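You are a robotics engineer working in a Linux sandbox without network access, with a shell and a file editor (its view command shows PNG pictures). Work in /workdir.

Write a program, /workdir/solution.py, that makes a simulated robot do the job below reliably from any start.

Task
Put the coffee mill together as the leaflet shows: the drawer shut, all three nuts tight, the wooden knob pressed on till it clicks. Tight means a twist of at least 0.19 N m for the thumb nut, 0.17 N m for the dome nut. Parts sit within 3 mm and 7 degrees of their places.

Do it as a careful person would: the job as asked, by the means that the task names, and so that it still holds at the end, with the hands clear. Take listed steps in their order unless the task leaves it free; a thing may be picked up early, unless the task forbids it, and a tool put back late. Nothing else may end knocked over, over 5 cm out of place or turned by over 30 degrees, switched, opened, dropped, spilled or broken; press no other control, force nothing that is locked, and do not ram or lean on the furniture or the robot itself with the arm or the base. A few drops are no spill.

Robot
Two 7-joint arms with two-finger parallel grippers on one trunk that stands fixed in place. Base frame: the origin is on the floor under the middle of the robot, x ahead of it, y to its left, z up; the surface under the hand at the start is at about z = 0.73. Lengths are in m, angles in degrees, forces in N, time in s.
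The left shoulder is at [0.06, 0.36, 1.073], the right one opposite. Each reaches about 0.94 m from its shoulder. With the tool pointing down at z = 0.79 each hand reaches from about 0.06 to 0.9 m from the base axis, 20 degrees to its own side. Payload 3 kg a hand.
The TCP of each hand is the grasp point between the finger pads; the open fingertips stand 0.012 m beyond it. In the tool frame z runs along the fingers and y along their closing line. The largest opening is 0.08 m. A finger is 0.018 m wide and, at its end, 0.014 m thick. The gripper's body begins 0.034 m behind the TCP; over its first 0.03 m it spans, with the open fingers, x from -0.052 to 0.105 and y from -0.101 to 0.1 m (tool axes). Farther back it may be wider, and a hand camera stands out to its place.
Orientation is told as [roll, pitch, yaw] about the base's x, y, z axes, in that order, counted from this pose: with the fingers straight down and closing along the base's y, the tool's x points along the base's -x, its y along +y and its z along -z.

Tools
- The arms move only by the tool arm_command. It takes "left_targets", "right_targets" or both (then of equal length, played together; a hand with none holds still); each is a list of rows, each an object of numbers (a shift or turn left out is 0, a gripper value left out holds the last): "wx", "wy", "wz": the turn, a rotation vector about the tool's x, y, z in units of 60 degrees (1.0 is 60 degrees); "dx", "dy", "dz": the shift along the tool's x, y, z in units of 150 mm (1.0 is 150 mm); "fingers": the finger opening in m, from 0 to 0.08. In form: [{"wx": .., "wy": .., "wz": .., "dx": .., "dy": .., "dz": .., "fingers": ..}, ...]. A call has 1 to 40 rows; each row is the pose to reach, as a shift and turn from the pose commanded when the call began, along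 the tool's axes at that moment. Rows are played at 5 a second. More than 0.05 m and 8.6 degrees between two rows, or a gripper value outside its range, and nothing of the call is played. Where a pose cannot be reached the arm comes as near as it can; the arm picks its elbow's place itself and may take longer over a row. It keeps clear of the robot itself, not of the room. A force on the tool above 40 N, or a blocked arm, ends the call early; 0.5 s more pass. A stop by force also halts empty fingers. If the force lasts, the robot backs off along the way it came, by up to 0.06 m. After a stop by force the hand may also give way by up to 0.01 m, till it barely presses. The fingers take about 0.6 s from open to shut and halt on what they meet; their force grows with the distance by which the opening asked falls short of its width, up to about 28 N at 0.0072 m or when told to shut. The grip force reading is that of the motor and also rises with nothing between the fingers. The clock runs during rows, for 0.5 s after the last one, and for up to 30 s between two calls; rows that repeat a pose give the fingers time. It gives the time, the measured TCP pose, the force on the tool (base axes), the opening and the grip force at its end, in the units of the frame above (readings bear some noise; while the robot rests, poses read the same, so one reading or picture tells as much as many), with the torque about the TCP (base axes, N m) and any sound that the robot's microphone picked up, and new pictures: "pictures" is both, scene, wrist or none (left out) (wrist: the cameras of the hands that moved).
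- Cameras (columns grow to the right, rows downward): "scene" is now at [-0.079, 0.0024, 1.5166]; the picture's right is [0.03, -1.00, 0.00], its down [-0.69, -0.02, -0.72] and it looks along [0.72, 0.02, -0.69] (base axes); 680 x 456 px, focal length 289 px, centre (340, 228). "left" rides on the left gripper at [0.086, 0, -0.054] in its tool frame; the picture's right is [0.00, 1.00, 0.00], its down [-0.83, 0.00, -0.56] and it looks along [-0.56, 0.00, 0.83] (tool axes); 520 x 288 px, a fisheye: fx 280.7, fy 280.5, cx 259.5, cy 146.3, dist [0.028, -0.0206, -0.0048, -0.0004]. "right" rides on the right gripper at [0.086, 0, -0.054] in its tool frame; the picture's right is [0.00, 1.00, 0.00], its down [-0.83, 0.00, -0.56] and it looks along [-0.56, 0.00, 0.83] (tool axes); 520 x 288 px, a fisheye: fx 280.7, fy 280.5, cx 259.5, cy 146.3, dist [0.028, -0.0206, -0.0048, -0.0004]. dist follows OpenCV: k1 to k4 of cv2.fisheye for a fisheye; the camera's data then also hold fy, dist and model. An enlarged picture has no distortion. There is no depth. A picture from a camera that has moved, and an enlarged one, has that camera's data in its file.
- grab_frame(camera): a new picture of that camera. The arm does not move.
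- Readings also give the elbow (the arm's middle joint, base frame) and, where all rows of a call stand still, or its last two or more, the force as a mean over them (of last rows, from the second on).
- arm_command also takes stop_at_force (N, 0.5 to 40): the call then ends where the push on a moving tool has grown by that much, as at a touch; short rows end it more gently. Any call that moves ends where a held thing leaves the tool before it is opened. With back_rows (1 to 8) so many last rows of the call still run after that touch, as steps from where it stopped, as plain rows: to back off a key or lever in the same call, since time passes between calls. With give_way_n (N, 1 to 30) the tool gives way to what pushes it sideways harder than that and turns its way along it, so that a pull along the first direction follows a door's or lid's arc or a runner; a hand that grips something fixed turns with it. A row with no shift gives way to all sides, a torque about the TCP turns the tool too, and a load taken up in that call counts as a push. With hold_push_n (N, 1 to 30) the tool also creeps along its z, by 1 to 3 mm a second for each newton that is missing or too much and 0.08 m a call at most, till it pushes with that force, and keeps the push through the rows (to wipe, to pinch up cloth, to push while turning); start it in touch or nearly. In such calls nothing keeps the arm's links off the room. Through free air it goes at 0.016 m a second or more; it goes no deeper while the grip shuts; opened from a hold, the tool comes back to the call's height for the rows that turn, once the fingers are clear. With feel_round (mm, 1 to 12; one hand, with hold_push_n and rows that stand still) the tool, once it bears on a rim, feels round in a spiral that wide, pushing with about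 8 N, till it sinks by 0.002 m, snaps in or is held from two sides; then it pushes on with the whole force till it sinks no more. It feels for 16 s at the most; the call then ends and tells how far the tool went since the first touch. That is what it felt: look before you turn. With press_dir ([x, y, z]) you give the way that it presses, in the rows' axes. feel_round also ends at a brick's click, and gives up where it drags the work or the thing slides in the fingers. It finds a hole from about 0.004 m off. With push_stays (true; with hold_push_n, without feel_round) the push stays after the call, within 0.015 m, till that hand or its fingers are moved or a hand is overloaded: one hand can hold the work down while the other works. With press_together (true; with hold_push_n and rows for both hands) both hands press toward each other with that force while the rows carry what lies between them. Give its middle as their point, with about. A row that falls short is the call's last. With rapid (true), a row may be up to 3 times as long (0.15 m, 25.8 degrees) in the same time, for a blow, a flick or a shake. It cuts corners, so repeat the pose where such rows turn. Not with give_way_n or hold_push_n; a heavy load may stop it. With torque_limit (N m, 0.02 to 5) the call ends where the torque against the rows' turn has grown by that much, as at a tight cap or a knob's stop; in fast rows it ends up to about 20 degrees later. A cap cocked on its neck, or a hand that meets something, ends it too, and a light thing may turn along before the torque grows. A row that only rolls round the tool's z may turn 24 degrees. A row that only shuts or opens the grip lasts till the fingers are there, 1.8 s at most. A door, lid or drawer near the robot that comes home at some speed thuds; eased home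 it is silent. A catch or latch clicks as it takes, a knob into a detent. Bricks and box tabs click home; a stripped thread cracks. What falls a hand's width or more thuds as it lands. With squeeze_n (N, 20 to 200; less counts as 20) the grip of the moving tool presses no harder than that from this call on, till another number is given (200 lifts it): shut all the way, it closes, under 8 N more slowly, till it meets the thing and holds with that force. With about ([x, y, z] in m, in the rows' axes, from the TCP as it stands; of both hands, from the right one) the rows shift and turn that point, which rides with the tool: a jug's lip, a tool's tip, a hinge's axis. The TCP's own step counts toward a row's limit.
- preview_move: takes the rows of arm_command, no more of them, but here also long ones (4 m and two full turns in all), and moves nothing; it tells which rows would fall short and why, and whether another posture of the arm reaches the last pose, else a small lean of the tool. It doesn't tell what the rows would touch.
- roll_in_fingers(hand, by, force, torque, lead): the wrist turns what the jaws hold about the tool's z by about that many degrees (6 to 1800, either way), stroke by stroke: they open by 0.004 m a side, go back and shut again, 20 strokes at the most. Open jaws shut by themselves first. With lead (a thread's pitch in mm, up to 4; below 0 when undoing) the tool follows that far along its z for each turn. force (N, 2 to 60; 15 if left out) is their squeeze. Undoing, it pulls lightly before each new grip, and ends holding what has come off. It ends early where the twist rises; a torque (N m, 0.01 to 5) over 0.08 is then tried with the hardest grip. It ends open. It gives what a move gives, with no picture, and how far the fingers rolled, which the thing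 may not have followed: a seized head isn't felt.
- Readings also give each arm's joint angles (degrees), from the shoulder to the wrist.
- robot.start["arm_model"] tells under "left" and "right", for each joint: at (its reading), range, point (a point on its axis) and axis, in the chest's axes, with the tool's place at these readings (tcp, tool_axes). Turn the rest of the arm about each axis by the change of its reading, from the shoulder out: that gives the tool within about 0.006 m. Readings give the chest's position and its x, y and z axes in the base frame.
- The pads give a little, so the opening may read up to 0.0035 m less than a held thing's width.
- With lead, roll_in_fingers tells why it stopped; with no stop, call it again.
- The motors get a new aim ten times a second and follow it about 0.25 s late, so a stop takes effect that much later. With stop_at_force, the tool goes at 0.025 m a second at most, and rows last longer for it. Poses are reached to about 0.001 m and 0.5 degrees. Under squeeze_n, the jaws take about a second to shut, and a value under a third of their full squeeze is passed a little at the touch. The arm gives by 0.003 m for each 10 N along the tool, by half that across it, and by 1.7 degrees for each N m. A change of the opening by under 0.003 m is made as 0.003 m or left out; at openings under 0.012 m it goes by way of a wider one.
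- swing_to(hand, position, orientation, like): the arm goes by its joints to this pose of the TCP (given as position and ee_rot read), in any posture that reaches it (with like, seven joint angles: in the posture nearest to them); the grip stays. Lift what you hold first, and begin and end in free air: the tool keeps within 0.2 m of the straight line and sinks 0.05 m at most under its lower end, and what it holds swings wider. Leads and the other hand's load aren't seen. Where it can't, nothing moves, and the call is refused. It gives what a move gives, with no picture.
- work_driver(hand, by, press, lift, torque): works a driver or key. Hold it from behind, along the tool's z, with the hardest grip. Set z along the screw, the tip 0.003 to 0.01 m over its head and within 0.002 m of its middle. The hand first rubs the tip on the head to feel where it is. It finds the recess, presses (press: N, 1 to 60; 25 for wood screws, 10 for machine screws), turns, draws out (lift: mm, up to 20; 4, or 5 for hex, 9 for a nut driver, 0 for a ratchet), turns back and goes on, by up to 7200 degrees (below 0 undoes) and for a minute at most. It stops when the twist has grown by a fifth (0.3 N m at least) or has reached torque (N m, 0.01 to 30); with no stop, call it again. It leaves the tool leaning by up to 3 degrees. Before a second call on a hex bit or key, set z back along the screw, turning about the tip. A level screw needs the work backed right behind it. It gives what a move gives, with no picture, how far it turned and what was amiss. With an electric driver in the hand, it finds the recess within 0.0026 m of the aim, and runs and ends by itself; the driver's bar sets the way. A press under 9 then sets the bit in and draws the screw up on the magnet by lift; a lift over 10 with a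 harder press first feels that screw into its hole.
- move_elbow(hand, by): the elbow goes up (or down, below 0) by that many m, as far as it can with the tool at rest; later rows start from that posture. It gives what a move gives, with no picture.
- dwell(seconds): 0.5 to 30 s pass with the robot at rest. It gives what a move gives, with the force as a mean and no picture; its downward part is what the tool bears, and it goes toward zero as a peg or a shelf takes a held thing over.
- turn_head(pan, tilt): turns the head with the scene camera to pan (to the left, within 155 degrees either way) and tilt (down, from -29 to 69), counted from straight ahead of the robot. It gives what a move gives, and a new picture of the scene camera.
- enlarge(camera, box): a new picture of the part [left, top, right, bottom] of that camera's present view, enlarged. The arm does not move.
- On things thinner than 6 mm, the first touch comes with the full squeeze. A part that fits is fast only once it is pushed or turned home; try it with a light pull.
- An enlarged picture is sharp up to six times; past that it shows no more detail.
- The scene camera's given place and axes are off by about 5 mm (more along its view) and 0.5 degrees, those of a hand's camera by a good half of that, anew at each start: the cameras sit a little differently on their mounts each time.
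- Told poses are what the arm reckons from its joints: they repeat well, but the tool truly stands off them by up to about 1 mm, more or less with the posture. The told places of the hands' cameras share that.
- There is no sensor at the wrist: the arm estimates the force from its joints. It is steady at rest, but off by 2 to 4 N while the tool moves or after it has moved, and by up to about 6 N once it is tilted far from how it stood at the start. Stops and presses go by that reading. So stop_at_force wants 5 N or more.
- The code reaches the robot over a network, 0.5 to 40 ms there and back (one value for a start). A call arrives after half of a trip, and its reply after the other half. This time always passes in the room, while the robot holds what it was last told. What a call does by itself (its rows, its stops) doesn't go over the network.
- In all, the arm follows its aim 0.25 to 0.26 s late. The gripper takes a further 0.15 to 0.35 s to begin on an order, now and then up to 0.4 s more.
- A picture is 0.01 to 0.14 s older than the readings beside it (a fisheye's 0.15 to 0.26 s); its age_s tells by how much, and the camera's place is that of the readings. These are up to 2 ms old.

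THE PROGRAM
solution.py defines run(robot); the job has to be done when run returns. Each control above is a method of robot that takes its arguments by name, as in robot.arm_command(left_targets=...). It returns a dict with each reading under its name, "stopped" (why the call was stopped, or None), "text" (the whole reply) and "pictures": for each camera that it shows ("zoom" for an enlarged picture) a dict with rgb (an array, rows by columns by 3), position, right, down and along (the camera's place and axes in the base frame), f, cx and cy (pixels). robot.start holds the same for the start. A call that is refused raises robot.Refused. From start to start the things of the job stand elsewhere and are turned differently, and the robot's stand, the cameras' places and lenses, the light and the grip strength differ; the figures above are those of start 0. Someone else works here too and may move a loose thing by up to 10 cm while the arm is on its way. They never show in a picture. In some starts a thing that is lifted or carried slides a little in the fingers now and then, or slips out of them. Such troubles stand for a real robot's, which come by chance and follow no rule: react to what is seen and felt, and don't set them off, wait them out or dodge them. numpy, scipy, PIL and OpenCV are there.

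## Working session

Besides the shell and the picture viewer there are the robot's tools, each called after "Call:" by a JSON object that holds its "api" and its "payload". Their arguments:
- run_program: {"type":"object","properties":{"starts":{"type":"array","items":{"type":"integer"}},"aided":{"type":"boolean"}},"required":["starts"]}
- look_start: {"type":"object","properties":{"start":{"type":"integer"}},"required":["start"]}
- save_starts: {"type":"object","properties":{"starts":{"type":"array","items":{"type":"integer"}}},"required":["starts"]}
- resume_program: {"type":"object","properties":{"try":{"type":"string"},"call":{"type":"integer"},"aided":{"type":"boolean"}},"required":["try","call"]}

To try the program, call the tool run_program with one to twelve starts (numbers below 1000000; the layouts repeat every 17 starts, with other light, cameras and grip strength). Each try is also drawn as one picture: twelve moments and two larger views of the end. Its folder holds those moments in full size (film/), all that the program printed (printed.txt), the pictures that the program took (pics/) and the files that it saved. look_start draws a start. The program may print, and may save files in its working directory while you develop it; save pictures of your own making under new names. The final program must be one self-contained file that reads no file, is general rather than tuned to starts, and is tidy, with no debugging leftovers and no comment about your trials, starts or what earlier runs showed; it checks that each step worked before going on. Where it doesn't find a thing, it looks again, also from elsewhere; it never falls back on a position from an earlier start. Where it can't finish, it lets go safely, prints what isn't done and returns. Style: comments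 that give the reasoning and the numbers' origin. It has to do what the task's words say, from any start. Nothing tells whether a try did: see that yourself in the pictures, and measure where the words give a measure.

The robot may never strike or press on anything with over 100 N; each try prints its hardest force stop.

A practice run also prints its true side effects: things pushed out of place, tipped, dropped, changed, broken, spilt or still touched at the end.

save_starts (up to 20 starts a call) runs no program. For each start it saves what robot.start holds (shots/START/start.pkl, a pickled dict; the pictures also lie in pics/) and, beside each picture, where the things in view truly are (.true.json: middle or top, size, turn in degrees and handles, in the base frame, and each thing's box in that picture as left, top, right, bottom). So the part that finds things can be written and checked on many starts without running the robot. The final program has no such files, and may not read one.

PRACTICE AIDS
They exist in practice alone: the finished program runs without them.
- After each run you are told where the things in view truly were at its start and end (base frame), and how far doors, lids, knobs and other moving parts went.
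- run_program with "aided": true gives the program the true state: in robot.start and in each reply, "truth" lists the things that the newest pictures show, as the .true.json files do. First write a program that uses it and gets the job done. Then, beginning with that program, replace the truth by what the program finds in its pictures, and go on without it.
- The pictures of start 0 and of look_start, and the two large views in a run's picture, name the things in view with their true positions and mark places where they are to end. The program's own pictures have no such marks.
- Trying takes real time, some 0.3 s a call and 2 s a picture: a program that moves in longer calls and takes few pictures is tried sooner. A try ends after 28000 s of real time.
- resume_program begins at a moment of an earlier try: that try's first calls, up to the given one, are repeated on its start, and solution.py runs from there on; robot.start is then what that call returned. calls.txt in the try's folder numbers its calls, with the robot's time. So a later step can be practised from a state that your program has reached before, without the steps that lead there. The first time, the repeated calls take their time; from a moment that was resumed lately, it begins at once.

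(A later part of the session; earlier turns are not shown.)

Call:
{"api": "run_program", "payload": {"starts": [12,15,7,2,0,9], "aided": true}}

```text
start 12: the program ran to its end; ended at 4663 s after 1919 calls; force stops 2, the hardest at 40 N; side effects: none; picture: runs/056_start12/film.png
truly, at the start (base frame, m): mill case middle [0.773, -0.026, 0.78], turned -87.0 degrees; mill drawer middle [0.636, 0.144, 0.753], turned -77.0 degrees; ring burr middle [0.584, -0.113, 0.742], turned -103.0 degrees; cone burr middle [0.623, -0.258, 0.787], turned -102.0 degrees; copper hopper middle [0.808, 0.236, 0.753], turned -80.0 degrees; brass bush middle [0.821, -0.134, 0.736], turned -98.0 degrees; setting ring middle [0.635, -0.183, 0.734], turned -89.0 degrees; steel collar middle [0.7, -0.311, 0.735], turned -73.0 degrees; crank middle [0.88, -0.117, 0.743], turned -90.0 degrees; thumb nut middle [0.703, 0.359, 0.741], turned -129.0 degrees; thumb nut middle [0.694, 0.279, 0.741], turned -88.0 degrees; dome nut middle [0.806, -0.259, 0.741], turned -113.0 degrees; wooden knob middle [0.796, -0.191, 0.75], turned -88.0 degrees
truly, at the end (base frame, m): mill case middle [0.651, 0.05, 0.78], turned -90.0 degrees; mill drawer middle [0.63, 0.05, 0.763], turned -90.0 degrees; ring burr middle [0.651, 0.05, 0.811], turned -100.0 degrees; cone burr middle [0.651, 0.05, 0.85], turned -98.0 degrees; copper hopper middle [0.652, 0.051, 0.838], turned 135.0 degrees; brass bush middle [0.57, -0.24, 0.736], turned 6.0 degrees; setting ring middle [0.591, -0.14, 0.734], turned -89.0 degrees; steel collar middle [0.722, -0.407, 0.735], turned -75.0 degrees; crank middle [0.88, -0.117, 0.743], turned -90.0 degrees; thumb nut middle [0.631, 0.302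, 0.741], turned 159.0 degrees; thumb nut middle [0.694, 0.279, 0.741], turned -88.0 degrees; dome nut middle [0.771, -0.14, 0.741], turned -113.0 degrees; wooden knob middle [0.711, -0.265, 0.75], turned 144.0 degrees; black lead middle [0.656, 0.534, 0.732]; black plug middle [0.778, 0.486, 0.736], turned -90.0 degrees
aise trouble
  File "solution.py", line 2131, in attempt
    return step(*arguments)
  File "solution.py", line 2342, in step
    J.take(part,J.grip_for(part,hand)); J.put_back(hand)
                ~~~~~~~~~~^^^^^^^^^^^
  File "solution.py", line 1500, in grip_for
    raise Trouble(f"the {part.name} cannot be brought within reach")
<run_path>.Trouble: the wooden knob cannot be brought within reach

   T wooden knob [0.711, -0.265, 0.75] yaw 234.0 tilt 156 [0.725, 0.775]
                                                                                                                                                                                                                                                                                                                                                                                                                                                                                                                                                                                                                                                                                                                                                                                                                                                                                                                                                                                                                                                                                                                                                                                                                                                
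SUMMARY #0:0 #1:109 #2:182 <slid drawer> #3:235 #4:287 #5:331 #6:379 [the thumb nut was not where it should be] OK thumb nut [the brass bush was not where it should be] [the brass bush does not rest as it seemed to] OK brass bush [the wooden knob was not where it should be] [the wooden knob was not where it should be] [the wooden knob does not rest as it seemed to] [the steel collar was not where it should be] [the wooden knob cannot be brought within reach] [the brass bush was not where it should be] [the wooden knob cannot be brought within reach] [the brass bush was not where it should be] [the wooden knob cannot be brought within reach] [the wooden knob cannot be brought within reach] [the wooden knob cannot be brought within reach] FAILED wooden knobTrouble('the wooden knob cannot be brought within reach')

start 15: the program ran to its end; ended at 1066 s after 690 calls; force stops 0; side effects: none; picture: runs/056_start15/film.png
truly, at the start (base frame, m): mill case middle [0.785, 0.012, 0.78], turned -89.0 degrees; mill drawer middle [0.661, 0.169, 0.753], turned -92.0 degrees; ring burr middle [0.631, -0.159, 0.742], turned -71.0 degrees; cone burr middle [0.645, -0.338, 0.787], turned -79.0 degrees; copper hopper middle [0.833, 0.21, 0.753], turned -97.0 degrees; brass bush middle [0.759, -0.093, 0.736], turned -109.0 degrees; setting ring middle [0.713, -0.262, 0.734], turned -68.0 degrees; steel collar middle [0.722, -0.352, 0.735], turned -103.0 degrees; crank middle [0.792, -0.224, 0.743], turned -114.0 degrees; thumb nut middle [0.606, 0.298, 0.741], turned -95.0 degrees; thumb nut middle [0.698, 0.326, 0.741], turned -65.0 degrees; dome nut middle [0.795, -0.338, 0.741], turned -121.0 degrees; wooden knob middle [0.902, -0.199, 0.75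], turned -71.0 degrees
truly, at the end (base frame, m): mill case middle [0.651, 0.041, 0.78], turned -91.0 degrees; mill drawer middle [0.629, 0.041, 0.763], turned -91.0 degrees; ring burr middle [0.651, 0.042, 0.811], turned -60.0 degrees; cone burr middle [0.651, 0.042, 0.85], turned -80.0 degrees; copper hopper middle [0.651, 0.043, 0.838], turned 134.0 degrees; brass bush middle [0.759, -0.093, 0.736], turned -109.0 degrees; setting ring middle [0.713, -0.262, 0.734], turned -68.0 degrees; steel collar middle [0.738, -0.34, 0.735], turned -103.0 degrees; crank middle [0.792, -0.224, 0.743], turned -113.0 degrees; thumb nut middle [0.606, 0.298, 0.741], turned -95.0 degrees; thumb nut middle [0.673, 0.241, 0.741], turned 127.0 degrees; dome nut middle [0.795, -0.338, 0.741], turned -121.0 degrees; wooden knob middle [0.613, -0.158, 0.75], turned 96.0 degrees; black plug middle [0.778, 0.486, 0.736], turned -90.0 degrees; black lead middle [0.656, 0.534, 0.732]; black plug middle [0.778, 0.582, 0.736], turned -90.0 degrees
36.40 r[2.63, 55.96, -169.01]) d[-1.29, -1.22, 0.37] sup[0.5, 0.59]
  fit[185] thumb (685.76,242.96,736.29 r[0.98, 55.4, -171.85]) d[-1.57, -0.58, 0.27] sup[0.5, 0.62]
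  fit[186] thumb (658.03,246.26,742.98 r[2.48, 84.77, -17.69]) d[-0.08, 1.35, 0.88] sup[0.45, 0.47]
  fit[187] thumb (658.23,246.41,742.97 r[0.26, 85.36, -21.18]) d[-0.17, 0.6, 0.87] sup[0.45, 0.44]
  fit[188] thumb (677.04,237.61,751.70 r[-180.0, 0.0, -170.81]) d[-0.51, 0.15, 0.0] sup[0.33, 0.26]
  elbow left [0.3, 0.24, 1.26] -> [0.31, 0.26, 1.27] 2.9s
  fit[189] thumb (671.65,241.28,729.98 r[0.0, 0.0, -170.81]) d[-0.41, -0.11, -0.02] sup[0.94]
  taken gap 0.0236 44.2
  load[190] thumb nut seen d [-0.72, 0.19, 0.38] [0.9, 0.3, -0.07] [0.9, 0.87, 0.89, 0.86, 0.65] across 0.31   gap 0.0236
  lowered thumb nut: -0.30 above, F [0.3, -0.5, 2.4]
   T thumb nut [0.606, 0.298, 0.741] yaw -5.0 tilt 0 [0.73, 0.752]
   T thumb nut [0.673, 0.241, 0.741] yaw 217.0 tilt 0 [0.73, 0.752]
                                                                                                                                                                                                                                                                                                                                                                                                                                                                                                                                                                                                                                                                                                                                                                                                                                                                                                                                                                                                                                                                                                                                                                                                                                                
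SUMMARY #0:0 #1:109 #2:180 #3:235 #4:288 #5:332 [the wooden knob was not where it should be] OK wooden knob #6:465 <slid wooden knob> [the wooden knob was not where it should be] OK wooden knob [the steel collar was not where it should be] OK steel collar <slid thumb nut> [the thumb nut was not where it should be] <slid thumb nut> OK thumb nut

start 7: the program ran to its end; ended at 1068 s after 715 calls; force stops 0; side effects: none; picture: runs/056_start7/film.png
truly, at the start (base frame, m): mill case middle [0.764, -0.041, 0.78], turned -94.0 degrees; mill drawer middle [0.637, 0.182, 0.753], turned -74.0 degrees; ring burr middle [0.59, -0.17, 0.742], turned -77.0 degrees; cone burr middle [0.634, -0.272, 0.787], turned -57.0 degrees; copper hopper middle [0.81, 0.231, 0.753], turned -76.0 degrees; brass bush middle [0.817, -0.179, 0.736], turned -76.0 degrees; setting ring middle [0.705, -0.242, 0.734], turned -95.0 degrees; steel collar middle [0.658, -0.217, 0.735], turned -87.0 degrees; crank middle [0.768, -0.272, 0.743], turned -77.0 degrees; thumb nut middle [0.585, 0.298, 0.741], turned -74.0 degrees; thumb nut middle [0.632, 0.296, 0.741], turned -103.0 degrees; dome nut middle [0.852, -0.327, 0.741], turned -55.0 degrees; wooden knob middle [0.879, -0.27, 0.75], turned -99.0 degrees
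truly, at the end (base frame, m): mill case middle [0.653, 0.028, 0.78], turned -91.0 degrees; mill drawer middle [0.631, 0.029, 0.763], turned -91.0 degrees; ring burr middle [0.653, 0.029, 0.811], turned -35.0 degrees; cone burr middle [0.653, 0.028, 0.85], turned -50.0 degrees; copper hopper middle [0.653, 0.029, 0.838], turned 134.0 degrees; setting ring middle [0.705, -0.242, 0.734], turned -95.0 degrees; steel collar middle [0.642, -0.204, 0.735], turned -102.0 degrees; crank middle [0.768, -0.272, 0.743], turned -77.0 degrees; thumb nut middle [0.585, 0.298, 0.741], turned -74.0 degrees; thumb nut middle [0.69, 0.242, 0.741], turned -152.0 degrees; dome nut middle [0.852, -0.327, 0.741], turned -55.0 degrees; wooden knob middle [0.669, -0.101, 0.75], turned -30.0 degrees; black plug middle [0.778, 0.486, 0.736], turned -90.0 degrees; black lead middle [0.656, 0.534, 0.732]; black plug middle [0.777, 0.582, 0.736], turned -90.0 degrees; leaflet middle [1.056, 0.078, 0.863], turned -75.0 degrees
0.0, -71.55]) d[-1.01, -0.03, 0.35] sup[0.96]
  KEY t1056.3 call 707 hardest press of base, trunk or arm so far 36 N
  KEY t1058.4 call 708 hardest press of base, trunk or arm so far 36 N
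  KEY t1059.3 call 709 hardest press of base, trunk or arm so far 36 N
  taken gap 0.0234 43.8
  KEY t1060.0 call 710 hardest press of base, trunk or arm so far 36 N
  KEY t1061.6 call 711 hardest press of base, trunk or arm so far 36 N
  load[185] thumb nut seen d [-0.87, -0.2, -0.12] [-0.46, 1.96, 0.07] [0.83, 0.85, 0.85, 0.88, 0.6] across 0.87   gap 0.0234
  KEY t1064.2 call 713 hardest press of base, trunk or arm so far 36 N
  lowered thumb nut: 0.20 above, F [1.4, 1.2, 1.6]
  KEY t1065.9 call 714 hardest press of base, trunk or arm so far 36 N
  KEY t1067.8 call 715 hardest press of base, trunk or arm so far 36 N
   T thumb nut [0.585, 0.298, 0.741] yaw 16.0 tilt 0 [0.73, 0.752]
   T thumb nut [0.69, 0.242, 0.741] yaw -62.0 tilt 0 [0.73, 0.752]
                                                                                                                                                                                                                                                                                                                                                                                                                                                                                                                                                                                                                                                                                                                                                                                                                                                                                                                                                                                                                                                                                                                                                                                                                                                
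SUMMARY #0:0 #1:104 #2:167 #3:222 #4:276 #5:324 #6:374 [the hopper was not where it should be] <caught hopper> <slid wooden knob> [the wooden knob was not where it should be] OK wooden knob [the steel collar was not where it should be] OK steel collar [the thumb nut was not where it should be] [the thumb nut was not where it should be] OK thumb nut

start 2: the program ran to its end; ended at 1289 s after 852 calls; force stops 0; side effects: none; picture: runs/056_start2/film.png
truly, at the start (base frame, m): mill case middle [0.823, -0.011, 0.78], turned -86.0 degrees; mill drawer middle [0.637, 0.117, 0.753], turned -79.0 degrees; ring burr middle [0.576, -0.057, 0.742], turned -88.0 degrees; cone burr middle [0.649, -0.253, 0.787], turned -98.0 degrees; copper hopper middle [0.818, 0.242, 0.753], turned -80.0 degrees; brass bush middle [0.69, -0.189, 0.736], turned -71.0 degrees; setting ring middle [0.704, -0.278, 0.734], turned -89.0 degrees; steel collar middle [0.598, -0.255, 0.735], turned -53.0 degrees; crank middle [0.777, -0.171, 0.743], turned -74.0 degrees; thumb nut middle [0.6, 0.258, 0.741], turned -124.0 degrees; thumb nut middle [0.704, 0.345, 0.741], turned -55.0 degrees; dome nut middle [0.753, -0.319, 0.741], turned -81.0 degrees; wooden knob middle [0.804, -0.276, 0.75], turned -77.0 degrees
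truly, at the end (base frame, m): mill case middle [0.65, 0.105, 0.78], turned -91.0 degrees; mill drawer middle [0.628, 0.105, 0.763], turned -91.0 degrees; ring burr middle [0.65, 0.105, 0.811], turned -104.0 degrees; cone burr middle [0.649, 0.105, 0.85], turned -93.0 degrees; copper hopper middle [0.649, 0.106, 0.838], turned 134.0 degrees; brass bush middle [0.69, -0.189, 0.736], turned -71.0 degrees; setting ring middle [0.704, -0.278, 0.734], turned -89.0 degrees; steel collar middle [0.598, -0.255, 0.735], turned -53.0 degrees; crank middle [0.777, -0.171, 0.743], turned -74.0 degrees; thumb nut middle [0.588, 0.281, 0.741], turned -107.0 degrees; thumb nut middle [0.65, 0.323, 0.741], turned -129.0 degrees; dome nut middle [0.67, -0.104, 0.741], turned 35.0 degrees; wooden knob middle [0.804, -0.276, 0.75], turned -77.0 degrees; black lead middle [0.656, 0.534, 0.732]; black plug middle [0.778, 0.486, 0.736], turned -90.0 degrees; black plug middle [0.778, 0.582, 0.736], turned -90.0 degrees
7]
  fit[276] thumb (594.43,276.33,751.70 r[180.0, 0.0, -81.33]) d[0.2, -0.03, 0.0] sup[0.45, 0.44]
  fit[277] thumb (589.39,280.48,730.25 r[0.0, 0.0, -81.33]) d[-0.24, 0.68, 0.25] sup[0.96]
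  taken gap 0.0236 26.0
  load[278] thumb nut seen d [-0.27, 0.11, 0.16] [0.84, 0.39, -0.01] [0.85, 0.87, 0.85, 0.87, 0.86] across 0.30   gap 0.0236
  STOP l t1286 (589.30,280.30,748.90 r[0.0, 0.1, -38.7]) F[-0.8, 0.5, 1.1] T[-0.13, 0.13, -0.15] gap 0.0236 26.1 stopped in row 8 (left hand): the force on the tool changed by as much as was asked; the commanded pose now lies on the row's line
  lowered thumb nut: -0.20 above, F [-0.8, 0.5, 1.1]
   T thumb nut [0.588, 0.281, 0.741] yaw -17.0 tilt 0 [0.73, 0.752]
   T thumb nut [0.65, 0.323, 0.741] yaw -39.0 tilt 0 [0.73, 0.752]
                                                                                                                                                                                                                                                                                                                                                                                                                                                                                                                                                                                                                                                                                                                                                                                                                                                                                                                                                                                                                                                                                                                                                                                                                                                
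SUMMARY #0:0 #1:111 #2:175 <slid drawer> #3:229 #4:286 [the ring burr was not where it should be] #5:433 #6:478 [the thumb nut was not where it should be] OK thumb nut [the dome nut was not where it should be] [the dome nut does not rest as it seemed to] <slid dome nut> <slid dome nut> OK dome nut [the thumb nut was not where it should be] [the thumb nut does not rest as it seemed to] <slid thumb nut> [the thumb nut does not rest as it seemed to] [the thumb nut does not rest as it seemed to] <slid thumb nut> OK thumb nut

start 0: the program ran to its end; ended at 1113 s after 749 calls; force stops 0; side effects: none; picture: runs/056_start0/film.png
truly, at the start (base frame, m): mill case middle [0.783, -0.041, 0.78], turned -117.0 degrees; mill drawer middle [0.632, 0.194, 0.753], turned -83.0 degrees; ring burr middle [0.616, -0.068, 0.742], turned -84.0 degrees; cone burr middle [0.604, -0.199, 0.787], turned -89.0 degrees; copper hopper middle [0.818, 0.169, 0.753], turned -71.0 degrees; brass bush middle [0.634, -0.135, 0.736], turned -117.0 degrees; setting ring middle [0.693, -0.293, 0.734], turned -83.0 degrees; steel collar middle [0.605, -0.297, 0.735], turned -72.0 degrees; crank middle [0.747, -0.256, 0.743], turned -93.0 degrees; thumb nut middle [0.596, 0.309, 0.741], turned -80.0 degrees; thumb nut middle [0.763, 0.297, 0.741], turned -89.0 degrees; dome nut middle [0.779, -0.36, 0.741], turned -83.0 degrees; wooden knob middle [0.927, -0.17, 0.75], turned -80.0 degrees
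truly, at the end (base frame, m): mill case middle [0.653, 0.09, 0.78], turned -90.0 degrees; mill drawer middle [0.632, 0.091, 0.763], turned -90.0 degrees; ring burr middle [0.654, 0.091, 0.811], turned -111.0 degrees; cone burr middle [0.653, 0.09, 0.85], turned -90.0 degrees; copper hopper middle [0.654, 0.091, 0.838], turned 135.0 degrees; brass bush middle [0.634, -0.135, 0.736], turned -117.0 degrees; setting ring middle [0.693, -0.293, 0.734], turned -83.0 degrees; steel collar middle [0.586, -0.303, 0.735], turned -65.0 degrees; crank middle [0.747, -0.256, 0.743], turned -93.0 degrees; thumb nut middle [0.596, 0.309, 0.741], turned -80.0 degrees; thumb nut middle [0.649, 0.341, 0.741], turned 18.0 degrees; dome nut middle [0.779, -0.36, 0.741], turned -83.0 degrees; wooden knob middle [0.672, -0.042, 0.75], turned -33.0 degrees; black lead middle [0.656, 0.534, 0.732]; black plug middle [0.778, 0.486, 0.736], turned -90.0 degrees; black plug middle [0.778, 0.582, 0.736], turned -90.0 degrees
 0.14] sup[0.62, 0.43]
  fit[195] thumb (646.60,328.91,744.84 r[179.88, 81.48, -102.51]) d[-1.79, -1.14, 2.74] sup[0.67, 0.41]
  fit[196] thumb (650.53,347.22,751.70 r[-180.0, 0.0, -99.1]) d[-0.5, 2.15, 0.0] sup[0.59, 0.4]
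  fit[197] thumb (649.46,342.01,730.42 r[0.0, 0.0, -99.1]) d[-0.02, 0.62, 0.42] sup[0.97]
  taken gap 0.0236 28.2
  load[198] thumb nut seen d [-0.01, 0.28, 0.46] [0.81, 0.27, -0.01] [0.9, 0.86, 0.88, 0.88, 0.71] across 0.64   gap 0.0236
  STOP l t1110 (649.00,341.50,749.20 r[0.1, 0.4, -31.3]) F[-0.5, 0.2, -3.0] T[-0.04, 0.14, 0.02] gap 0.0236 27.6 stopped in row 8 (left hand): the force on the tool changed by as much as was asked; the commanded pose now lies on the row's line
  lowered thumb nut: -0.10 above, F [-0.5, 0.2, -3.0]
   T thumb nut [0.596, 0.309, 0.741] yaw 10.0 tilt 0 [0.73, 0.752]
   T thumb nut [0.649, 0.341, 0.741] yaw 108.0 tilt 0 [0.73, 0.752]
                                                                                                                                                                                                                                                                                                                                                                                                                                                                                                                                                                                                                                                                                                                                                                                                                                                                                                                                                                                                                                                                                                                                                                                                                                                
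SUMMARY #0:0 [the drawer was not where it should be] #1:178 #2:241 #3:296 #4:350 #5:393 [the wooden knob was not where it should be] OK wooden knob #6:529 <slid wooden knob> [the wooden knob was not where it should be] <slid wooden knob> OK wooden knob [the steel collar was not where it should be] OK steel collar <slid thumb nut> [the thumb nut was not where it should be] <slid thumb nut> OK thumb nut

start 9: the program ran to its end; ended at 1284 s after 854 calls; force stops 0; side effects: none; picture: runs/056_start9/film.png
truly, at the start (base frame, m): mill case middle [0.755, -0.054, 0.78], turned -75.0 degrees; mill drawer middle [0.651, 0.183, 0.753], turned -85.0 degrees; ring burr middle [0.607, -0.204, 0.742], turned -91.0 degrees; cone burr middle [0.621, -0.291, 0.787], turned -94.0 degrees; copper hopper middle [0.823, 0.173, 0.753], turned -63.0 degrees; brass bush middle [0.631, -0.11, 0.736], turned -114.0 degrees; setting ring middle [0.702, -0.181, 0.734], turned -77.0 degrees; steel collar middle [0.744, -0.297, 0.735], turned -81.0 degrees; crank middle [0.803, -0.242, 0.743], turned -82.0 degrees; thumb nut middle [0.646, 0.352, 0.741], turned -87.0 degrees; thumb nut middle [0.762, 0.302, 0.741], turned -100.0 degrees; dome nut middle [0.762, -0.342, 0.741], turned -71.0 degrees; wooden knob middle [0.873, -0.184, 0.75], turned -56.0 degrees
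truly, at the end (base frame, m): 
6.73,226.80,742.85 r[-0.04, 82.11, -24.76]) d[0.07, -0.05, 0.0] sup[0.62]
  fit[265] thumb (656.70,226.97,742.85 r[-0.04, 82.11, -24.76]) d[0.04, 0.12, 0.0] sup[0.71]
  fit[266] thumb (675.11,216.22,751.70 r[180.0, 0.0, -76.24]) d[-1.11, 0.72, 0.0] sup[0.5, 0.43]
  elbow left [0.29, 0.21, 1.25] -> [0.3, 0.25, 1.27] 3.4s
  fit[267] thumb (669.67,221.08,730.48 r[0.0, 0.0, -76.24]) d[-0.46, 0.54, 0.48] sup[0.95]
  taken gap 0.0238 36.0
  load[268] thumb nut seen d [0.21, 0.01, 0.2] [-0.49, -1.05, -0.03] [0.87, 0.88, 0.88, 0.87, 0.66] across 0.42   gap 0.0238
  lowered thumb nut: -0.10 above, F [-0.3, -1.9, 0.9]
   T thumb nut [0.646, 0.352, 0.741] yaw 3.0 tilt 0 [0.73, 0.752]
   T thumb nut [0.762, 0.302, 0.741] yaw -10.0 tilt 0 [0.73, 0.752]
                                                                                                                                                                                                                                                                                                                                                                                                                                                                                                                                                                                                                                                                                                                                                                                                                                                                                                                                                                                                                                                                                                                                                                                                                                                
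SUMMARY #0:0 #1:105 #2:170 <slid drawer> #3:224 #4:279 [the ring burr was not where it should be] #5:394 #6:447 <slid wooden knob> [the wooden knob was not where it should be] <slid wooden knob> OK wooden knob [the steel collar was not where it should be] <slid steel collar> OK steel collar [the thumb nut does not rest as it seemed to] [the thumb nut does not rest as it seemed to] [the thumb nut was not where it should be] [the thumb nut does not rest as it seemed to] [the thumb nut does not rest as it seemed to] <slid thumb nut> OK thumb nut
```

```bash
cd /workdir; ls; ls runs | tail -30; wc -l src/*.py; cat dev/mk.sh
```

```text
__pycache__
dev
f001_thumb.pkl
f002_thumb.pkl
f003_thumb.pkl
f004_thumb.pkl
f005_thumb.pkl
f006_thumb.pkl
f007_thumb.pkl
f008_thumb.pkl
f009_thumb.pkl
f010_thumb.pkl
f011_thumb.pkl
f012_thumb.pkl
final_049.py
final_053.py
pics
runs
shots
solution.py
src
src_047
src_049
src_053
start0
v001_thumb.jpg
v002_thumb.jpg
v003_thumb.jpg
v004_thumb.jpg
v005_thumb.jpg
v006_thumb.jpg
v007_thumb.jpg
v008_thumb.jpg
v009_thumb.jpg
v010_thumb.jpg
v011_thumb.jpg
v012_thumb.jpg
049_start107
049_start108
049_start110
049_start112
049_start116
049_start117
049_start118
050_start103
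051_start21
052_start30
053_start119
053_start121
053_start122
053_start123
053_start126
053_start128
053_start130
053_start131
055_start0
055_start11
055_start12
055_start15
055_start2
055_start7
056_start0
056_start12
056_start15
056_start2
056_start7
056_start9
    18 src/00_head.py
   246 src/10_geom.py
    75 src/20_parts.py
   121 src/30_view.py
   103 src/40_fit.py
   132 src/45_find.py
   244 src/50_hand.py
   326 src/60_bench.py
   308 src/70_handling.py
   216 src/80_mill.py
   353 src/85_steps.py
    19 src/90_run.py
  2161 total
#!/bin/bash
# mk.sh EXPERIMENT : builds solution.py from the modules, the helpers and an experiment
cd /workdir; cat src/[0-8]*.py dev/dbg.py "$@" > solution.py; python3 -m py_compile solution.py
```

```bash
cd /workdir; cat src/[0-9]*.py > solution.py; python3 -m py_compile solution.py && echo built; grep -n "falls" src/*.py; sed -n 1,140p src/60_bench.py
```

```text
built
src/60_bench.py:33:    falls: the tilts at which its profile lets it lie; waist: how far from its foot (mm) it is then taken.
src/60_bench.py:36:    def __init__(self, name, shape, material, *holds, leans=(0,), cover=0.7, falls=(), waist=0):
src/60_bench.py:39:        tilted = [Pose(R=turn([0, tilt, 0])) for tilt in falls]
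src/60_bench.py:164:        self.ring_burr = Part("ring burr", RING_BURR, STEEL, Hold((0, 0, 29.5), 53.7), falls=(70, 180), waist=22)
src/60_bench.py:165:        self.cone_burr = Part("cone burr", CONE_BURR, STEEL, Hold((0, 0, 88), 10), cover=0.08, falls=(96.6, 90), waist=62)
src/60_bench.py:168:        self.thumb_nuts = [Part("thumb nut", THUMB_NUT, BRASS, Hold((0, 0, 19), 24), falls=(66, 90, 180), waist=18)
src/60_bench.py:170:        self.bush = Part("brass bush", BUSH, BRASS, Hold((0, 0, 19), 22), falls=(53, 90, 180), waist=12)
src/60_bench.py:172:        self.collar = Part("steel collar", COLLAR, STEEL, Hold((0, 0, 13.5), 18), falls=(90,), waist=9)
src/60_bench.py:174:        self.dome_nut = Part("dome nut", DOME_NUT, STEEL, Hold((0, 0, 15), 24.4), falls=(61, 90, 151, 180), waist=15)
src/60_bench.py:175:        self.knob = Part("wooden knob", KNOB, WOOD, Hold((0, 0, 30), 28.2), falls=(82, 103), waist=27)


# ------------------------------------------------------------------ the bench

TABLE_FRONT = 0.53  # x of its edge
FOUND = 0.4  # merit from which a part counts as seen in a plan
FAR_LEANS = (0, 15, -20, -35, -46)  # for merely moving a part; at -46 the arm reaches farthest
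AT_EASE = 25  # degrees more to spare in the wrist where it leans far to the side, which is reckoned less exactly


class Hold:
    """A way to take a part: the TCP's place in its frame, its width there and how much wider the jaws open (mm).

    across: the hand's yaws in the part's frame (None if any will do).
    """

    def __init__(self, point, width, spare=16, across=None):
        self.point, self.across = np.array(point) * MM, across
        self.width, self.opening = width * MM, (width + spare) * MM


class Grip:
    """A hand's pose on a hold, in the part's frame."""

    def __init__(self, hand, hold, pose):
        self.hand, self.hold, self.pose = hand, hold, pose


class Part:
    """holds: the first serves to fit it, with the hand at one of the leans; the others only to move it.

    cover: the share of its picture that has its material's hue (upright steel faces mirror the table).
    falls: the tilts at which its profile lets it lie; waist: how far from its foot (mm) it is then taken.
    """

    def __init__(self, name, shape, material, *holds, leans=(0,), cover=0.7, falls=(), waist=0):
        self.name, self.shape, self.holds, self.leans = name, shape, holds, leans
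        self.material, self.cover, self.waist = material, cover, waist * MM * UP
        tilted = [Pose(R=turn([0, tilt, 0])) for tilt in falls]
        self.rests = [Pose()] + [pose.raised(-pose.at(shape.hull)[:, 2].min()) for pose in tilted]
        self.base = self.place = None  # once it is in the mill, its place is counted from the case
        self.goal = None  # where it is let go in the mill, counted likewise
        self.lost = True  # its pose, if it has one, is then only the last that was known
        self.doubtful = False  # whether it may have fallen over
        self.held = self.done = False

    @property
    def pose(self):
        return self.base.pose @ self.place if self.base else self.place

    @pose.setter
    def pose(self, pose):
        self.place = self.base.pose.inverse() @ pose if self.base else pose

    def rest_on(self, base, pose):
        self.base = base
        self.pose = pose

    @property
    def middle(self):
        return self.pose.at(self.shape.middle)

    @property
    def top(self):
        return float(self.pose.at(self.shape.hull)[:, 2].max())

    @property
    def fallen(self):
        return self.pose.tilt > 30


def headroom(points, floor=TABLE):
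    """How far the points keep above the table, or before its edge."""
    return float(np.maximum(points[:, 2] - floor, TABLE_FRONT - points[:, 0]).min())


def off_the_table(pose):
    """A hand's pose, raised if need be: leaning, a corner of a fingertip or of its body hangs lower than the tips did."""
    return pose.raised(max(0, 1.5 * MM - headroom(pose.at(hand_points(0))), 4 * MM - headroom(pose.at(HAND_BODY))))


def room(points, things):
    """The least distance from the points to a thing (shape, pose); 0.1 m if it is more."""
    low, high, least = points.min(axis=0), points.max(axis=0), 0.1
    for shape, pose in things:
        middle = pose.at(shape.middle)
        if np.linalg.norm(middle - np.clip(middle, low, high)) < shape.radius + least:
            least = min(least, shape.distance(pose.local(points)))
    return least


def apart(shape, pose, things):
    """The least distance between a shape and the things."""
    return min([room(pose.at(shape.hull), things)] + [room(at.at(other.hull), [(shape, pose)]) for other, at in things])


def hand_room(hand, poses, points, things):
    """The least room round these points of a hand, and round its forearm, at these poses."""
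    wrists = np.array([hand.wrist(pose, bend) for pose in poses for bend in (0, 0.8)])
    forearm = np.vstack([wrists + along * unit(hand.shoulder - wrists) for along in (0, 0.06, 0.12, 0.18)])
    return min(room(np.vstack([pose.at(points) for pose in poses]), things), room(forearm, things) - 0.06)


def find_grips(hand, part, pose, things, fitting=True):
    """The grips that a hand has on a part at this pose, the best first: to fit it, or just to move it."""
    found = []
    for hold in [] if pose.tilt > 30 else part.holds[:1] if fitting else part.holds:
        radial = heading(pose.p - hand.shoulder)
        yaws = radial + np.arange(0, 360, 15) if hold.across is None else pose.yaw + np.array(hold.across)
        points = hand_points(hold.opening)
        for lean, yaw in grid(part.leans if fitting else FAR_LEANS, yaws):
            grip = off_the_table(stance(pose.at(hold.point), yaw, lean))
            if not hand.reaches(grip) and not fitting:  # the last 6 mm are won with the fingertips
                grip = grip @ Pose(6 * MM * UP * (hold.width > 0.02))
            if hand.reaches(grip, STRETCH if fitting else ARM):
                free = hand_room(hand, [grip, grip.raised(30 * MM)], points, things)
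                strain = abs(wrap(yaw + 25 * hand.outward)) * 0.02 + abs(lean) * 0.1 + 8 * (not hand.reaches(grip))
                strain += 10 * max(0, hand.span(grip) - FULL_STRETCH) / MM  # a straight arm is the last resort
                if free > 4 * MM:
                    found.append((strain - min(free / MM, 15), Grip(hand, hold, pose.inverse() @ grip)))
    return [grip for _, grip in sorted(found, key=lambda row: row[0])]


def fallen_grips(hand, part, pose, things, leans, spare=0, askew=0):
    """The grips that a hand has on a part that has fallen to this pose, with the jaws closing across its axis.

    askew: they close by so many degrees otherwise, just to get a short part out of a corner. It turns as they shut.
    """
    hold, point = part.holds[0], part.waist
    if askew:
        hold, point = Hold(part.shape.middle / MM, 2 * part.shape.radius / MM, 10), part.shape.middle
    yaws = np.arange(0, 360, 30) if pose.tilt > 135 else heading(pose.R[:, 2]) + np.array([0, 180])
    for lean, yaw in grid(leans, yaws + askew) if hold.opening < WIDE else ():
        grip = off_the_table(stance(pose.at(point), yaw, lean))
        if (hand.reaches(grip, FULL_STRETCH, spare) and room(grip.at(HAND_BODY), [(part.shape, pose)]) > 2 * MM
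                and hand_room(hand, [grip, grip.raised(30 * MM)], hand_points(hold.opening), things) > 4 * MM):
            yield Grip(hand, hold, pose.inverse() @ grip)


def ways_up(hand, part, pose, things):
```

Call:
{"api": "run_program", "payload": {"starts": [136]}}

```text
start 136: the program ran to its end; ended at 1801 s after 939 calls; force stops 0; side effects: none; picture: runs/057_start136/film.png
truly, at the start (base frame, m): mill case middle [0.783, -0.041, 0.78], turned -117.0 degrees; mill drawer middle [0.632, 0.194, 0.753], turned -83.0 degrees; ring burr middle [0.616, -0.067, 0.742], turned -84.0 degrees; cone burr middle [0.604, -0.199, 0.787], turned -89.0 degrees; copper hopper middle [0.818, 0.17, 0.753], turned -71.0 degrees; brass bush middle [0.634, -0.134, 0.736], turned -117.0 degrees; setting ring middle [0.693, -0.293, 0.734], turned -83.0 degrees; steel collar middle [0.605, -0.297, 0.735], turned -72.0 degrees; crank middle [0.747, -0.256, 0.743], turned -93.0 degrees; thumb nut middle [0.596, 0.31, 0.741], turned -80.0 degrees; thumb nut middle [0.763, 0.297, 0.741], turned -89.0 degrees; dome nut middle [0.779, -0.36, 0.741], turned -83.0 degrees; wooden knob middle [0.927, -0.17, 0.75], turned -80.0 degrees
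truly, at the end (base frame, m): mill case middle [0.653, 0.094, 0.78], turned -103.0 degrees; mill drawer middle [0.632, 0.099, 0.763], turned -103.0 degrees; ring burr middle [0.653, 0.095, 0.811], turned -125.0 degrees; cone burr middle [0.653, 0.094, 0.85], turned -109.0 degrees; copper hopper middle [0.653, 0.095, 0.838], turned 122.0 degrees; brass bush middle [0.653, 0.094, 0.864], turned -103.0 degrees; setting ring middle [0.653, 0.094, 0.874], turned -74.0 degrees; steel collar middle [0.653, 0.094, 0.883], turned -63.0 degrees; crank middle [0.643, 0.05, 0.901], turned -103.0 degrees; thumb nut middle [0.616, 0.155, 0.831], turned -84.0 degrees; thumb nut middle [0.69, 0.034, 0.831], turned 87.0 degrees; dome nut middle [0.653, 0.094, 0.908], turned 140.0 degrees; wooden knob middle [0.632, 0.004, 0.916], turned -80.0 degrees; black lead middle [0.656, 0.534, 0.732]; black plug middle [0.778, 0.486, 0.736], turned -90.0 degrees
The coffee mill is put together.
```

```bash
cd /workdir; cp solution.py final_057.py; rm -rf src_057; cp -r src src_057; cat runs/057_start136/printed.txt | tail -5; echo; grep -n -i "hardest" runs/056_start7/*.txt | head -5; echo; grep -n "^#" runs/056_start12/printed.txt | head -60
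```

```text
The coffee mill is put together.

runs/056_start7/printed.txt:145:  KEY t565.0 call 357 hardest press of base, trunk or arm so far 36 N
runs/056_start7/printed.txt:147:  KEY t565.7 call 358 hardest press of base, trunk or arm so far 36 N
runs/056_start7/printed.txt:149:  KEY t567.4 call 359 hardest press of base, trunk or arm so far 36 N
runs/056_start7/printed.txt:152:  KEY t569.2 call 362 hardest press of base, trunk or arm so far 36 N
runs/056_start7/printed.txt:153:  KEY t570.9 call 363 hardest press of base, trunk or arm so far 36 N

1:#0 finding the parts
20:#1 setting up the case
36:#2 shutting the drawer in the case
52:#3 checking the cameras
69:#4 fitting the ring burr
84:#5 fitting the cone burr
100:#6 fitting the hopper
116:#20 topple thumb nut
140:#30 regain thumb nut
187:#21 topple brass bush
205:#31 regain brass bush
261:#22 topple wooden knob
282:#32 regain wooden knob
```

```bash
cd /workdir; sed -n 140,326p src/60_bench.py
```

```text
def ways_up(hand, part, pose, things):
    """The ways for a hand to tip a fallen part onto its foot, or from its head onto its side, as (grip, pose).

    The hand leans as far one way as the table allows, and then the other; the part rocks over the last 15 degrees.
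    """
    height = TABLE + max(part.waist[2], 22 * MM)
    most = max(lean for lean in range(0, 54, 2) if headroom(stance([1, 0, height], 0, lean).at(HAND_BODY)) > 4 * MM)
    goal = 90 * (pose.tilt > 135)
    for grip in fallen_grips(hand, part, pose, things, (-50, -42, -30), AT_EASE):
        there = pose @ grip.pose
        tipped = stance(there.p, there.yaw, min(most, pose.tilt - goal - there.tilt)) @ grip.pose.inverse()
        if abs(tipped.tilt - goal) < 15:
            tipped = tipped.raised(-headroom(tipped.at(part.shape.hull)))
            yield grip, off_the_table(tipped @ grip.pose) @ grip.pose.inverse()


class Bench:
    """Where the parts are, and the ways between them."""

    def __init__(self):
        # The fingertips end 12 mm under the TCP: 1.5 mm over the table, or 1 mm over a shoulder.
        # The case is taken between its bore and its right side, the drawer by its left wall.
        self.case = Part("case", CASE, WOOD, Hold((0, -44.5, 89), 49, 11, [0]))
        self.drawer = Part("drawer", DRAWER, WOOD, Hold((28, 51.85, 36), 5, across=[0]), leans=(15,))
        self.ring_burr = Part("ring burr", RING_BURR, STEEL, Hold((0, 0, 29.5), 53.7), falls=(70, 180), waist=22)
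        self.cone_burr = Part("cone burr", CONE_BURR, STEEL, Hold((0, 0, 88), 10), cover=0.08, falls=(96.6, 90), waist=62)
        # The spindle comes up 42 mm over the hopper's grip: only a leaning palm lets it pass.
        self.hopper = Part("hopper", HOPPER, WOOD, Hold((0, 0, 50), 30.4, 6, [0, 180]), leans=(-36,))
        self.thumb_nuts = [Part("thumb nut", THUMB_NUT, BRASS, Hold((0, 0, 19), 24), falls=(66, 90, 180), waist=18)
                           for _ in STUDS]
        self.bush = Part("brass bush", BUSH, BRASS, Hold((0, 0, 19), 22), falls=(53, 90, 180), waist=12)
        self.setting_ring = Part("setting ring", SETTING_RING, STEEL, Hold((0, 0, 13.5), 34))
        self.collar = Part("steel collar", COLLAR, STEEL, Hold((0, 0, 13.5), 18), falls=(90,), waist=9)
        self.crank = Part("crank", CRANK, STEEL, Hold((0, -22, 13.5), 17.6, across=[90]), Hold((0, -CRANK_THROW, 25), 7.8))
        self.dome_nut = Part("dome nut", DOME_NUT, STEEL, Hold((0, 0, 15), 24.4), falls=(61, 90, 151, 180), waist=15)
        self.knob = Part("wooden knob", KNOB, WOOD, Hold((0, 0, 30), 28.2), falls=(82, 103), waist=27)
        self.parts = [self.case, self.drawer, self.ring_burr, self.cone_burr, self.hopper, *self.thumb_nuts,
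                      self.bush, self.setting_ring, self.collar, self.crank, self.dome_nut, self.knob]
        self.site = None  # where the case is to stand

    def standing(self, *skip):
        return [part for part in self.parts if not (part.lost or part.held or part in skip)]

    def things(self, *skip):
        return [(part.shape, part.pose) for part in self.standing(*skip)]

    def identify(self, plans, fallen):
        """Finds the lost parts in the plans, the large ones first; also on their sides if they may have fallen."""
        missing = [part for part in self.parts if part.lost]
        groups = [[part] for part in missing if not part.shape.round] + [[part for part in missing if part.shape.round]]
        for group in groups:
            sightings, riders = [], [part for part in self.parts if part.base in group]
            for plan in plans:
                plan.screen(self.things(*riders))
                for shape, part in {part.shape: part for part in group}.items():
                    for rest in part.rests if fallen else part.rests[:1]:
                        sightings += [(merit, shape, pose, plan) for merit, pose in plan.seek(part, rest)]
                if len(group) == 1 and any(row[0] > 0.75 for row in sightings):
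                    break

            def votes(sighting):  # small parts can pass for one another in one view, but not in two
                _, shape, pose, _ = sighting
                same = [row for row in sightings if row[1] is shape and flat(row[2].p - pose.p) < 14 * MM
                        and row[2].R[:, 2] @ pose.R[:, 2] > 0.95]
                return sighting[0] + shape.round * sum(
                    max([0] + [row[0] for row in same if row[3] is plan]) for plan in plans if plan is not sighting[3])

            for merit, shape, pose, _ in sorted(sightings, key=lambda row: (-round(votes(row), 3), -row[0])):
                for part in group:
                    if merit > FOUND and part.shape is shape and part.lost and apart(shape, pose, self.things(*riders)) > -3 * MM:
                        part.pose, part.lost, part.doubtful = pose, False, fallen and len(part.rests) > 1

    def confirm(self, plans, reach):
        """Fits the loose parts to the plans anew; those that are no longer there are lost.

        A lost part is taken back only on better evidence, and not at all if it can fall over.
        """
        for part in self.parts:
            if part.pose and not (part.base or part.held or part.lost and part.rests[1:]):
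                for plan in plans:
                    plan.screen(self.things(part))
                rated = [plan.rate(part, part.pose, reach) for plan in plans if plan.shows(part.shape, part.pose)]
                if rated:
                    merit, pose = max(rated, key=lambda row: row[0])
                    part.lost = merit < FOUND + 0.2 * part.lost
                    if not part.lost:
                        part.pose = pose

    def free_round(self, hand, poses, gap):
        """The least room round a hand and its load at these poses. A lost part may stand anywhere."""
        points = hand_points(gap)
        if hand.part:
            points = np.vstack([points, hand.held.at(hand.part.shape.hull)])
        floor = max([TABLE] + [part.top for part in self.parts if part.lost and part.pose])
        return min(hand_room(hand, poses, points, self.things()), *(headroom(pose.at(points), floor) for pose in poses))

    def travel(self, hand, goal, rest=0, fingers=None):
        """Up, across and down, no higher than it takes to pass 15 mm clear of everything."""
        gap = max(hand.gap, fingers or 0)

        def clear(poses, level):
            return self.free_round(hand, [pose.raised(level - pose.p[2]) for pose in poses], gap) > 15 * MM

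        way = [hand.aim, *hand.between(hand.aim, goal.raised(hand.aim.p[2] - goal.p[2]), 20 * MM)]
        levels = max(hand.aim.p[2], goal.p[2]) + np.arange(0, 0.25, 0.015)
        level = next((level for level in levels if clear(way, level)), levels[-1])
        path = [way[0].raised(level - way[0].p[2]), goal.raised(level - goal.p[2]), goal]
        # A load goes slowly and stays low till it has to rise, so that it comes to no harm if it is dropped.
        for k in range(len(way) - 1 if hand.part else 0, 0, -1):
            path[0] = way[k].raised(level - way[k].p[2])
            while level - 0.015 >= hand.aim.p[2] and clear(way[:k + 1], level - 0.015):
                level -= 0.015
            path[:0] = [way[k - 1].raised(level - way[k].p[2]), way[k].raised(level - way[k].p[2])]
        if path[0].p[2] > hand.aim.p[2] + 0.1 * MM and not hand.go(path[0]):
            raise Trouble("a hand met something on its way up")
        hand.raise_elbow()
        stride = (20 if hand.part else 40) * MM
        for poses in path[1:], [goal]:  # after a wide turn of the wrist the arm may need a second go
            if not hand.go(*poses, stride=stride, rest=rest, fingers=fingers):
                break
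            if hand.miss(goal)[0] < 6 * MM:
                return
            if hand.miss(goal)[0] > 20 * MM:
                break
        hand.balked.append(goal)
        raise Trouble("a hand did not get where it was sent")

    def park(self, hand):
        """Takes a hand to its own side; one with a load stays low over the table."""
        home = stance([0.48, 0.33 * hand.outward, 1.0], 0)
        if hand.part:
            home = Pose([0.62, 0.33 * hand.outward, TABLE + 0.1], hand.aim.R)
        if hand.miss(home)[0] > 0.01:
            self.travel(hand, home)

    # The case stands at the limit of both arms' reach, so it is first brought to a site near
    # the table's front edge, square to the robot; the drawer then comes in from over that edge.

    def in_the_way(self, part, site, hands):
        """Whether a part has to be moved before the mill grows at the site."""
        if apart(part.shape, part.pose, [(CASE, site), (DRAWER, site.shifted([-0.19, 0, 0]))]) < 12 * MM:
            return True
        things = self.things(part, self.case, self.drawer)
        now, then = (any(find_grips(hand, part, part.pose, things + mill, False) for hand in hands)
                     for mill in ([], self.mill_at(site, part)))
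        return now and not then

    def mill_at(self, site, part):
        """The bulk of the mill by the time that a part's turn comes."""
        later = self.parts.index(part) > self.parts.index(self.cone_burr)
        return [(CASE, site)] + [(CONE_BURR, site.raised(0.063))] * later

    def choose_site(self, hands):
        """The site that asks for the fewest parts to be moved."""
        costs = []
        for x, y in grid(TABLE_FRONT + np.array([0.1, 0.12, 0.14]), np.arange(-0.04, 0.101, 0.01)):
            site, cost = upright([x, y, TABLE]), 3 * abs(y - 0.03) + 3 * abs(x - 0.65)
            for part in self.standing(self.case, self.drawer):
                if flat(part.middle - site.p) < 0.24:
                    things = self.things(part, self.case, self.drawer) + self.mill_at(site, part)
                    gap = apart(part.shape, part.pose, [(CASE, site)])
                    cost += gap < 12 * MM or not any(find_grips(hand, part, part.pose, things) for hand in hands)
                    cost += 5 * max(0, 0.06 - gap)
            costs.append((cost, site))
        return min(costs, key=lambda row: row[0])[1]

    def free_spot(self, part, grip, good=None, pose=None, shun=(), margin=35 * MM):
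        """The nearest place where this grip can set a part down, and that is `good(pose, things)` for what comes next.

        pose: how it is to rest there, if not as it does now. shun: more things to keep away from.
        """
        others, hand, pose = self.things(part), grip.hand, pose or part.pose
        things = others + ([] if self.case.done or not self.site else self.mill_at(self.site, self.knob))
        middle, points = pose.at(part.shape.middle) * [1, 1, 0], hand_points(grip.hold.opening)
        # A long part is set square to the robot, which is how its holds are easiest to reach.
        turns = sorted(range(-135, 181, 45), key=abs) if part.shape.round else np.array([0, 25, -25]) - pose.yaw
        spots = grid(np.arange(0.57, 0.78, 0.02), np.arange(-0.38, 0.381, 0.02), [0])
        for spot in sorted(spots, key=lambda spot: flat(spot - middle)):
            for there in (upright(spot, angle) @ pose.shifted(-middle) for angle in turns):
                held = there @ grip.pose
                if (there.at(part.shape.hull)[:, 0].min() > TABLE_FRONT + 0.025
                        and hand.reaches(held, spare=AT_EASE * part.fallen)
                        and apart(part.shape, there, [*things, *shun]) > margin
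                        and hand_room(hand, [held, held.raised(0.03)], points, others) > 0.01
                        and (not good or good(there, things))):
                    return there
        return None
```

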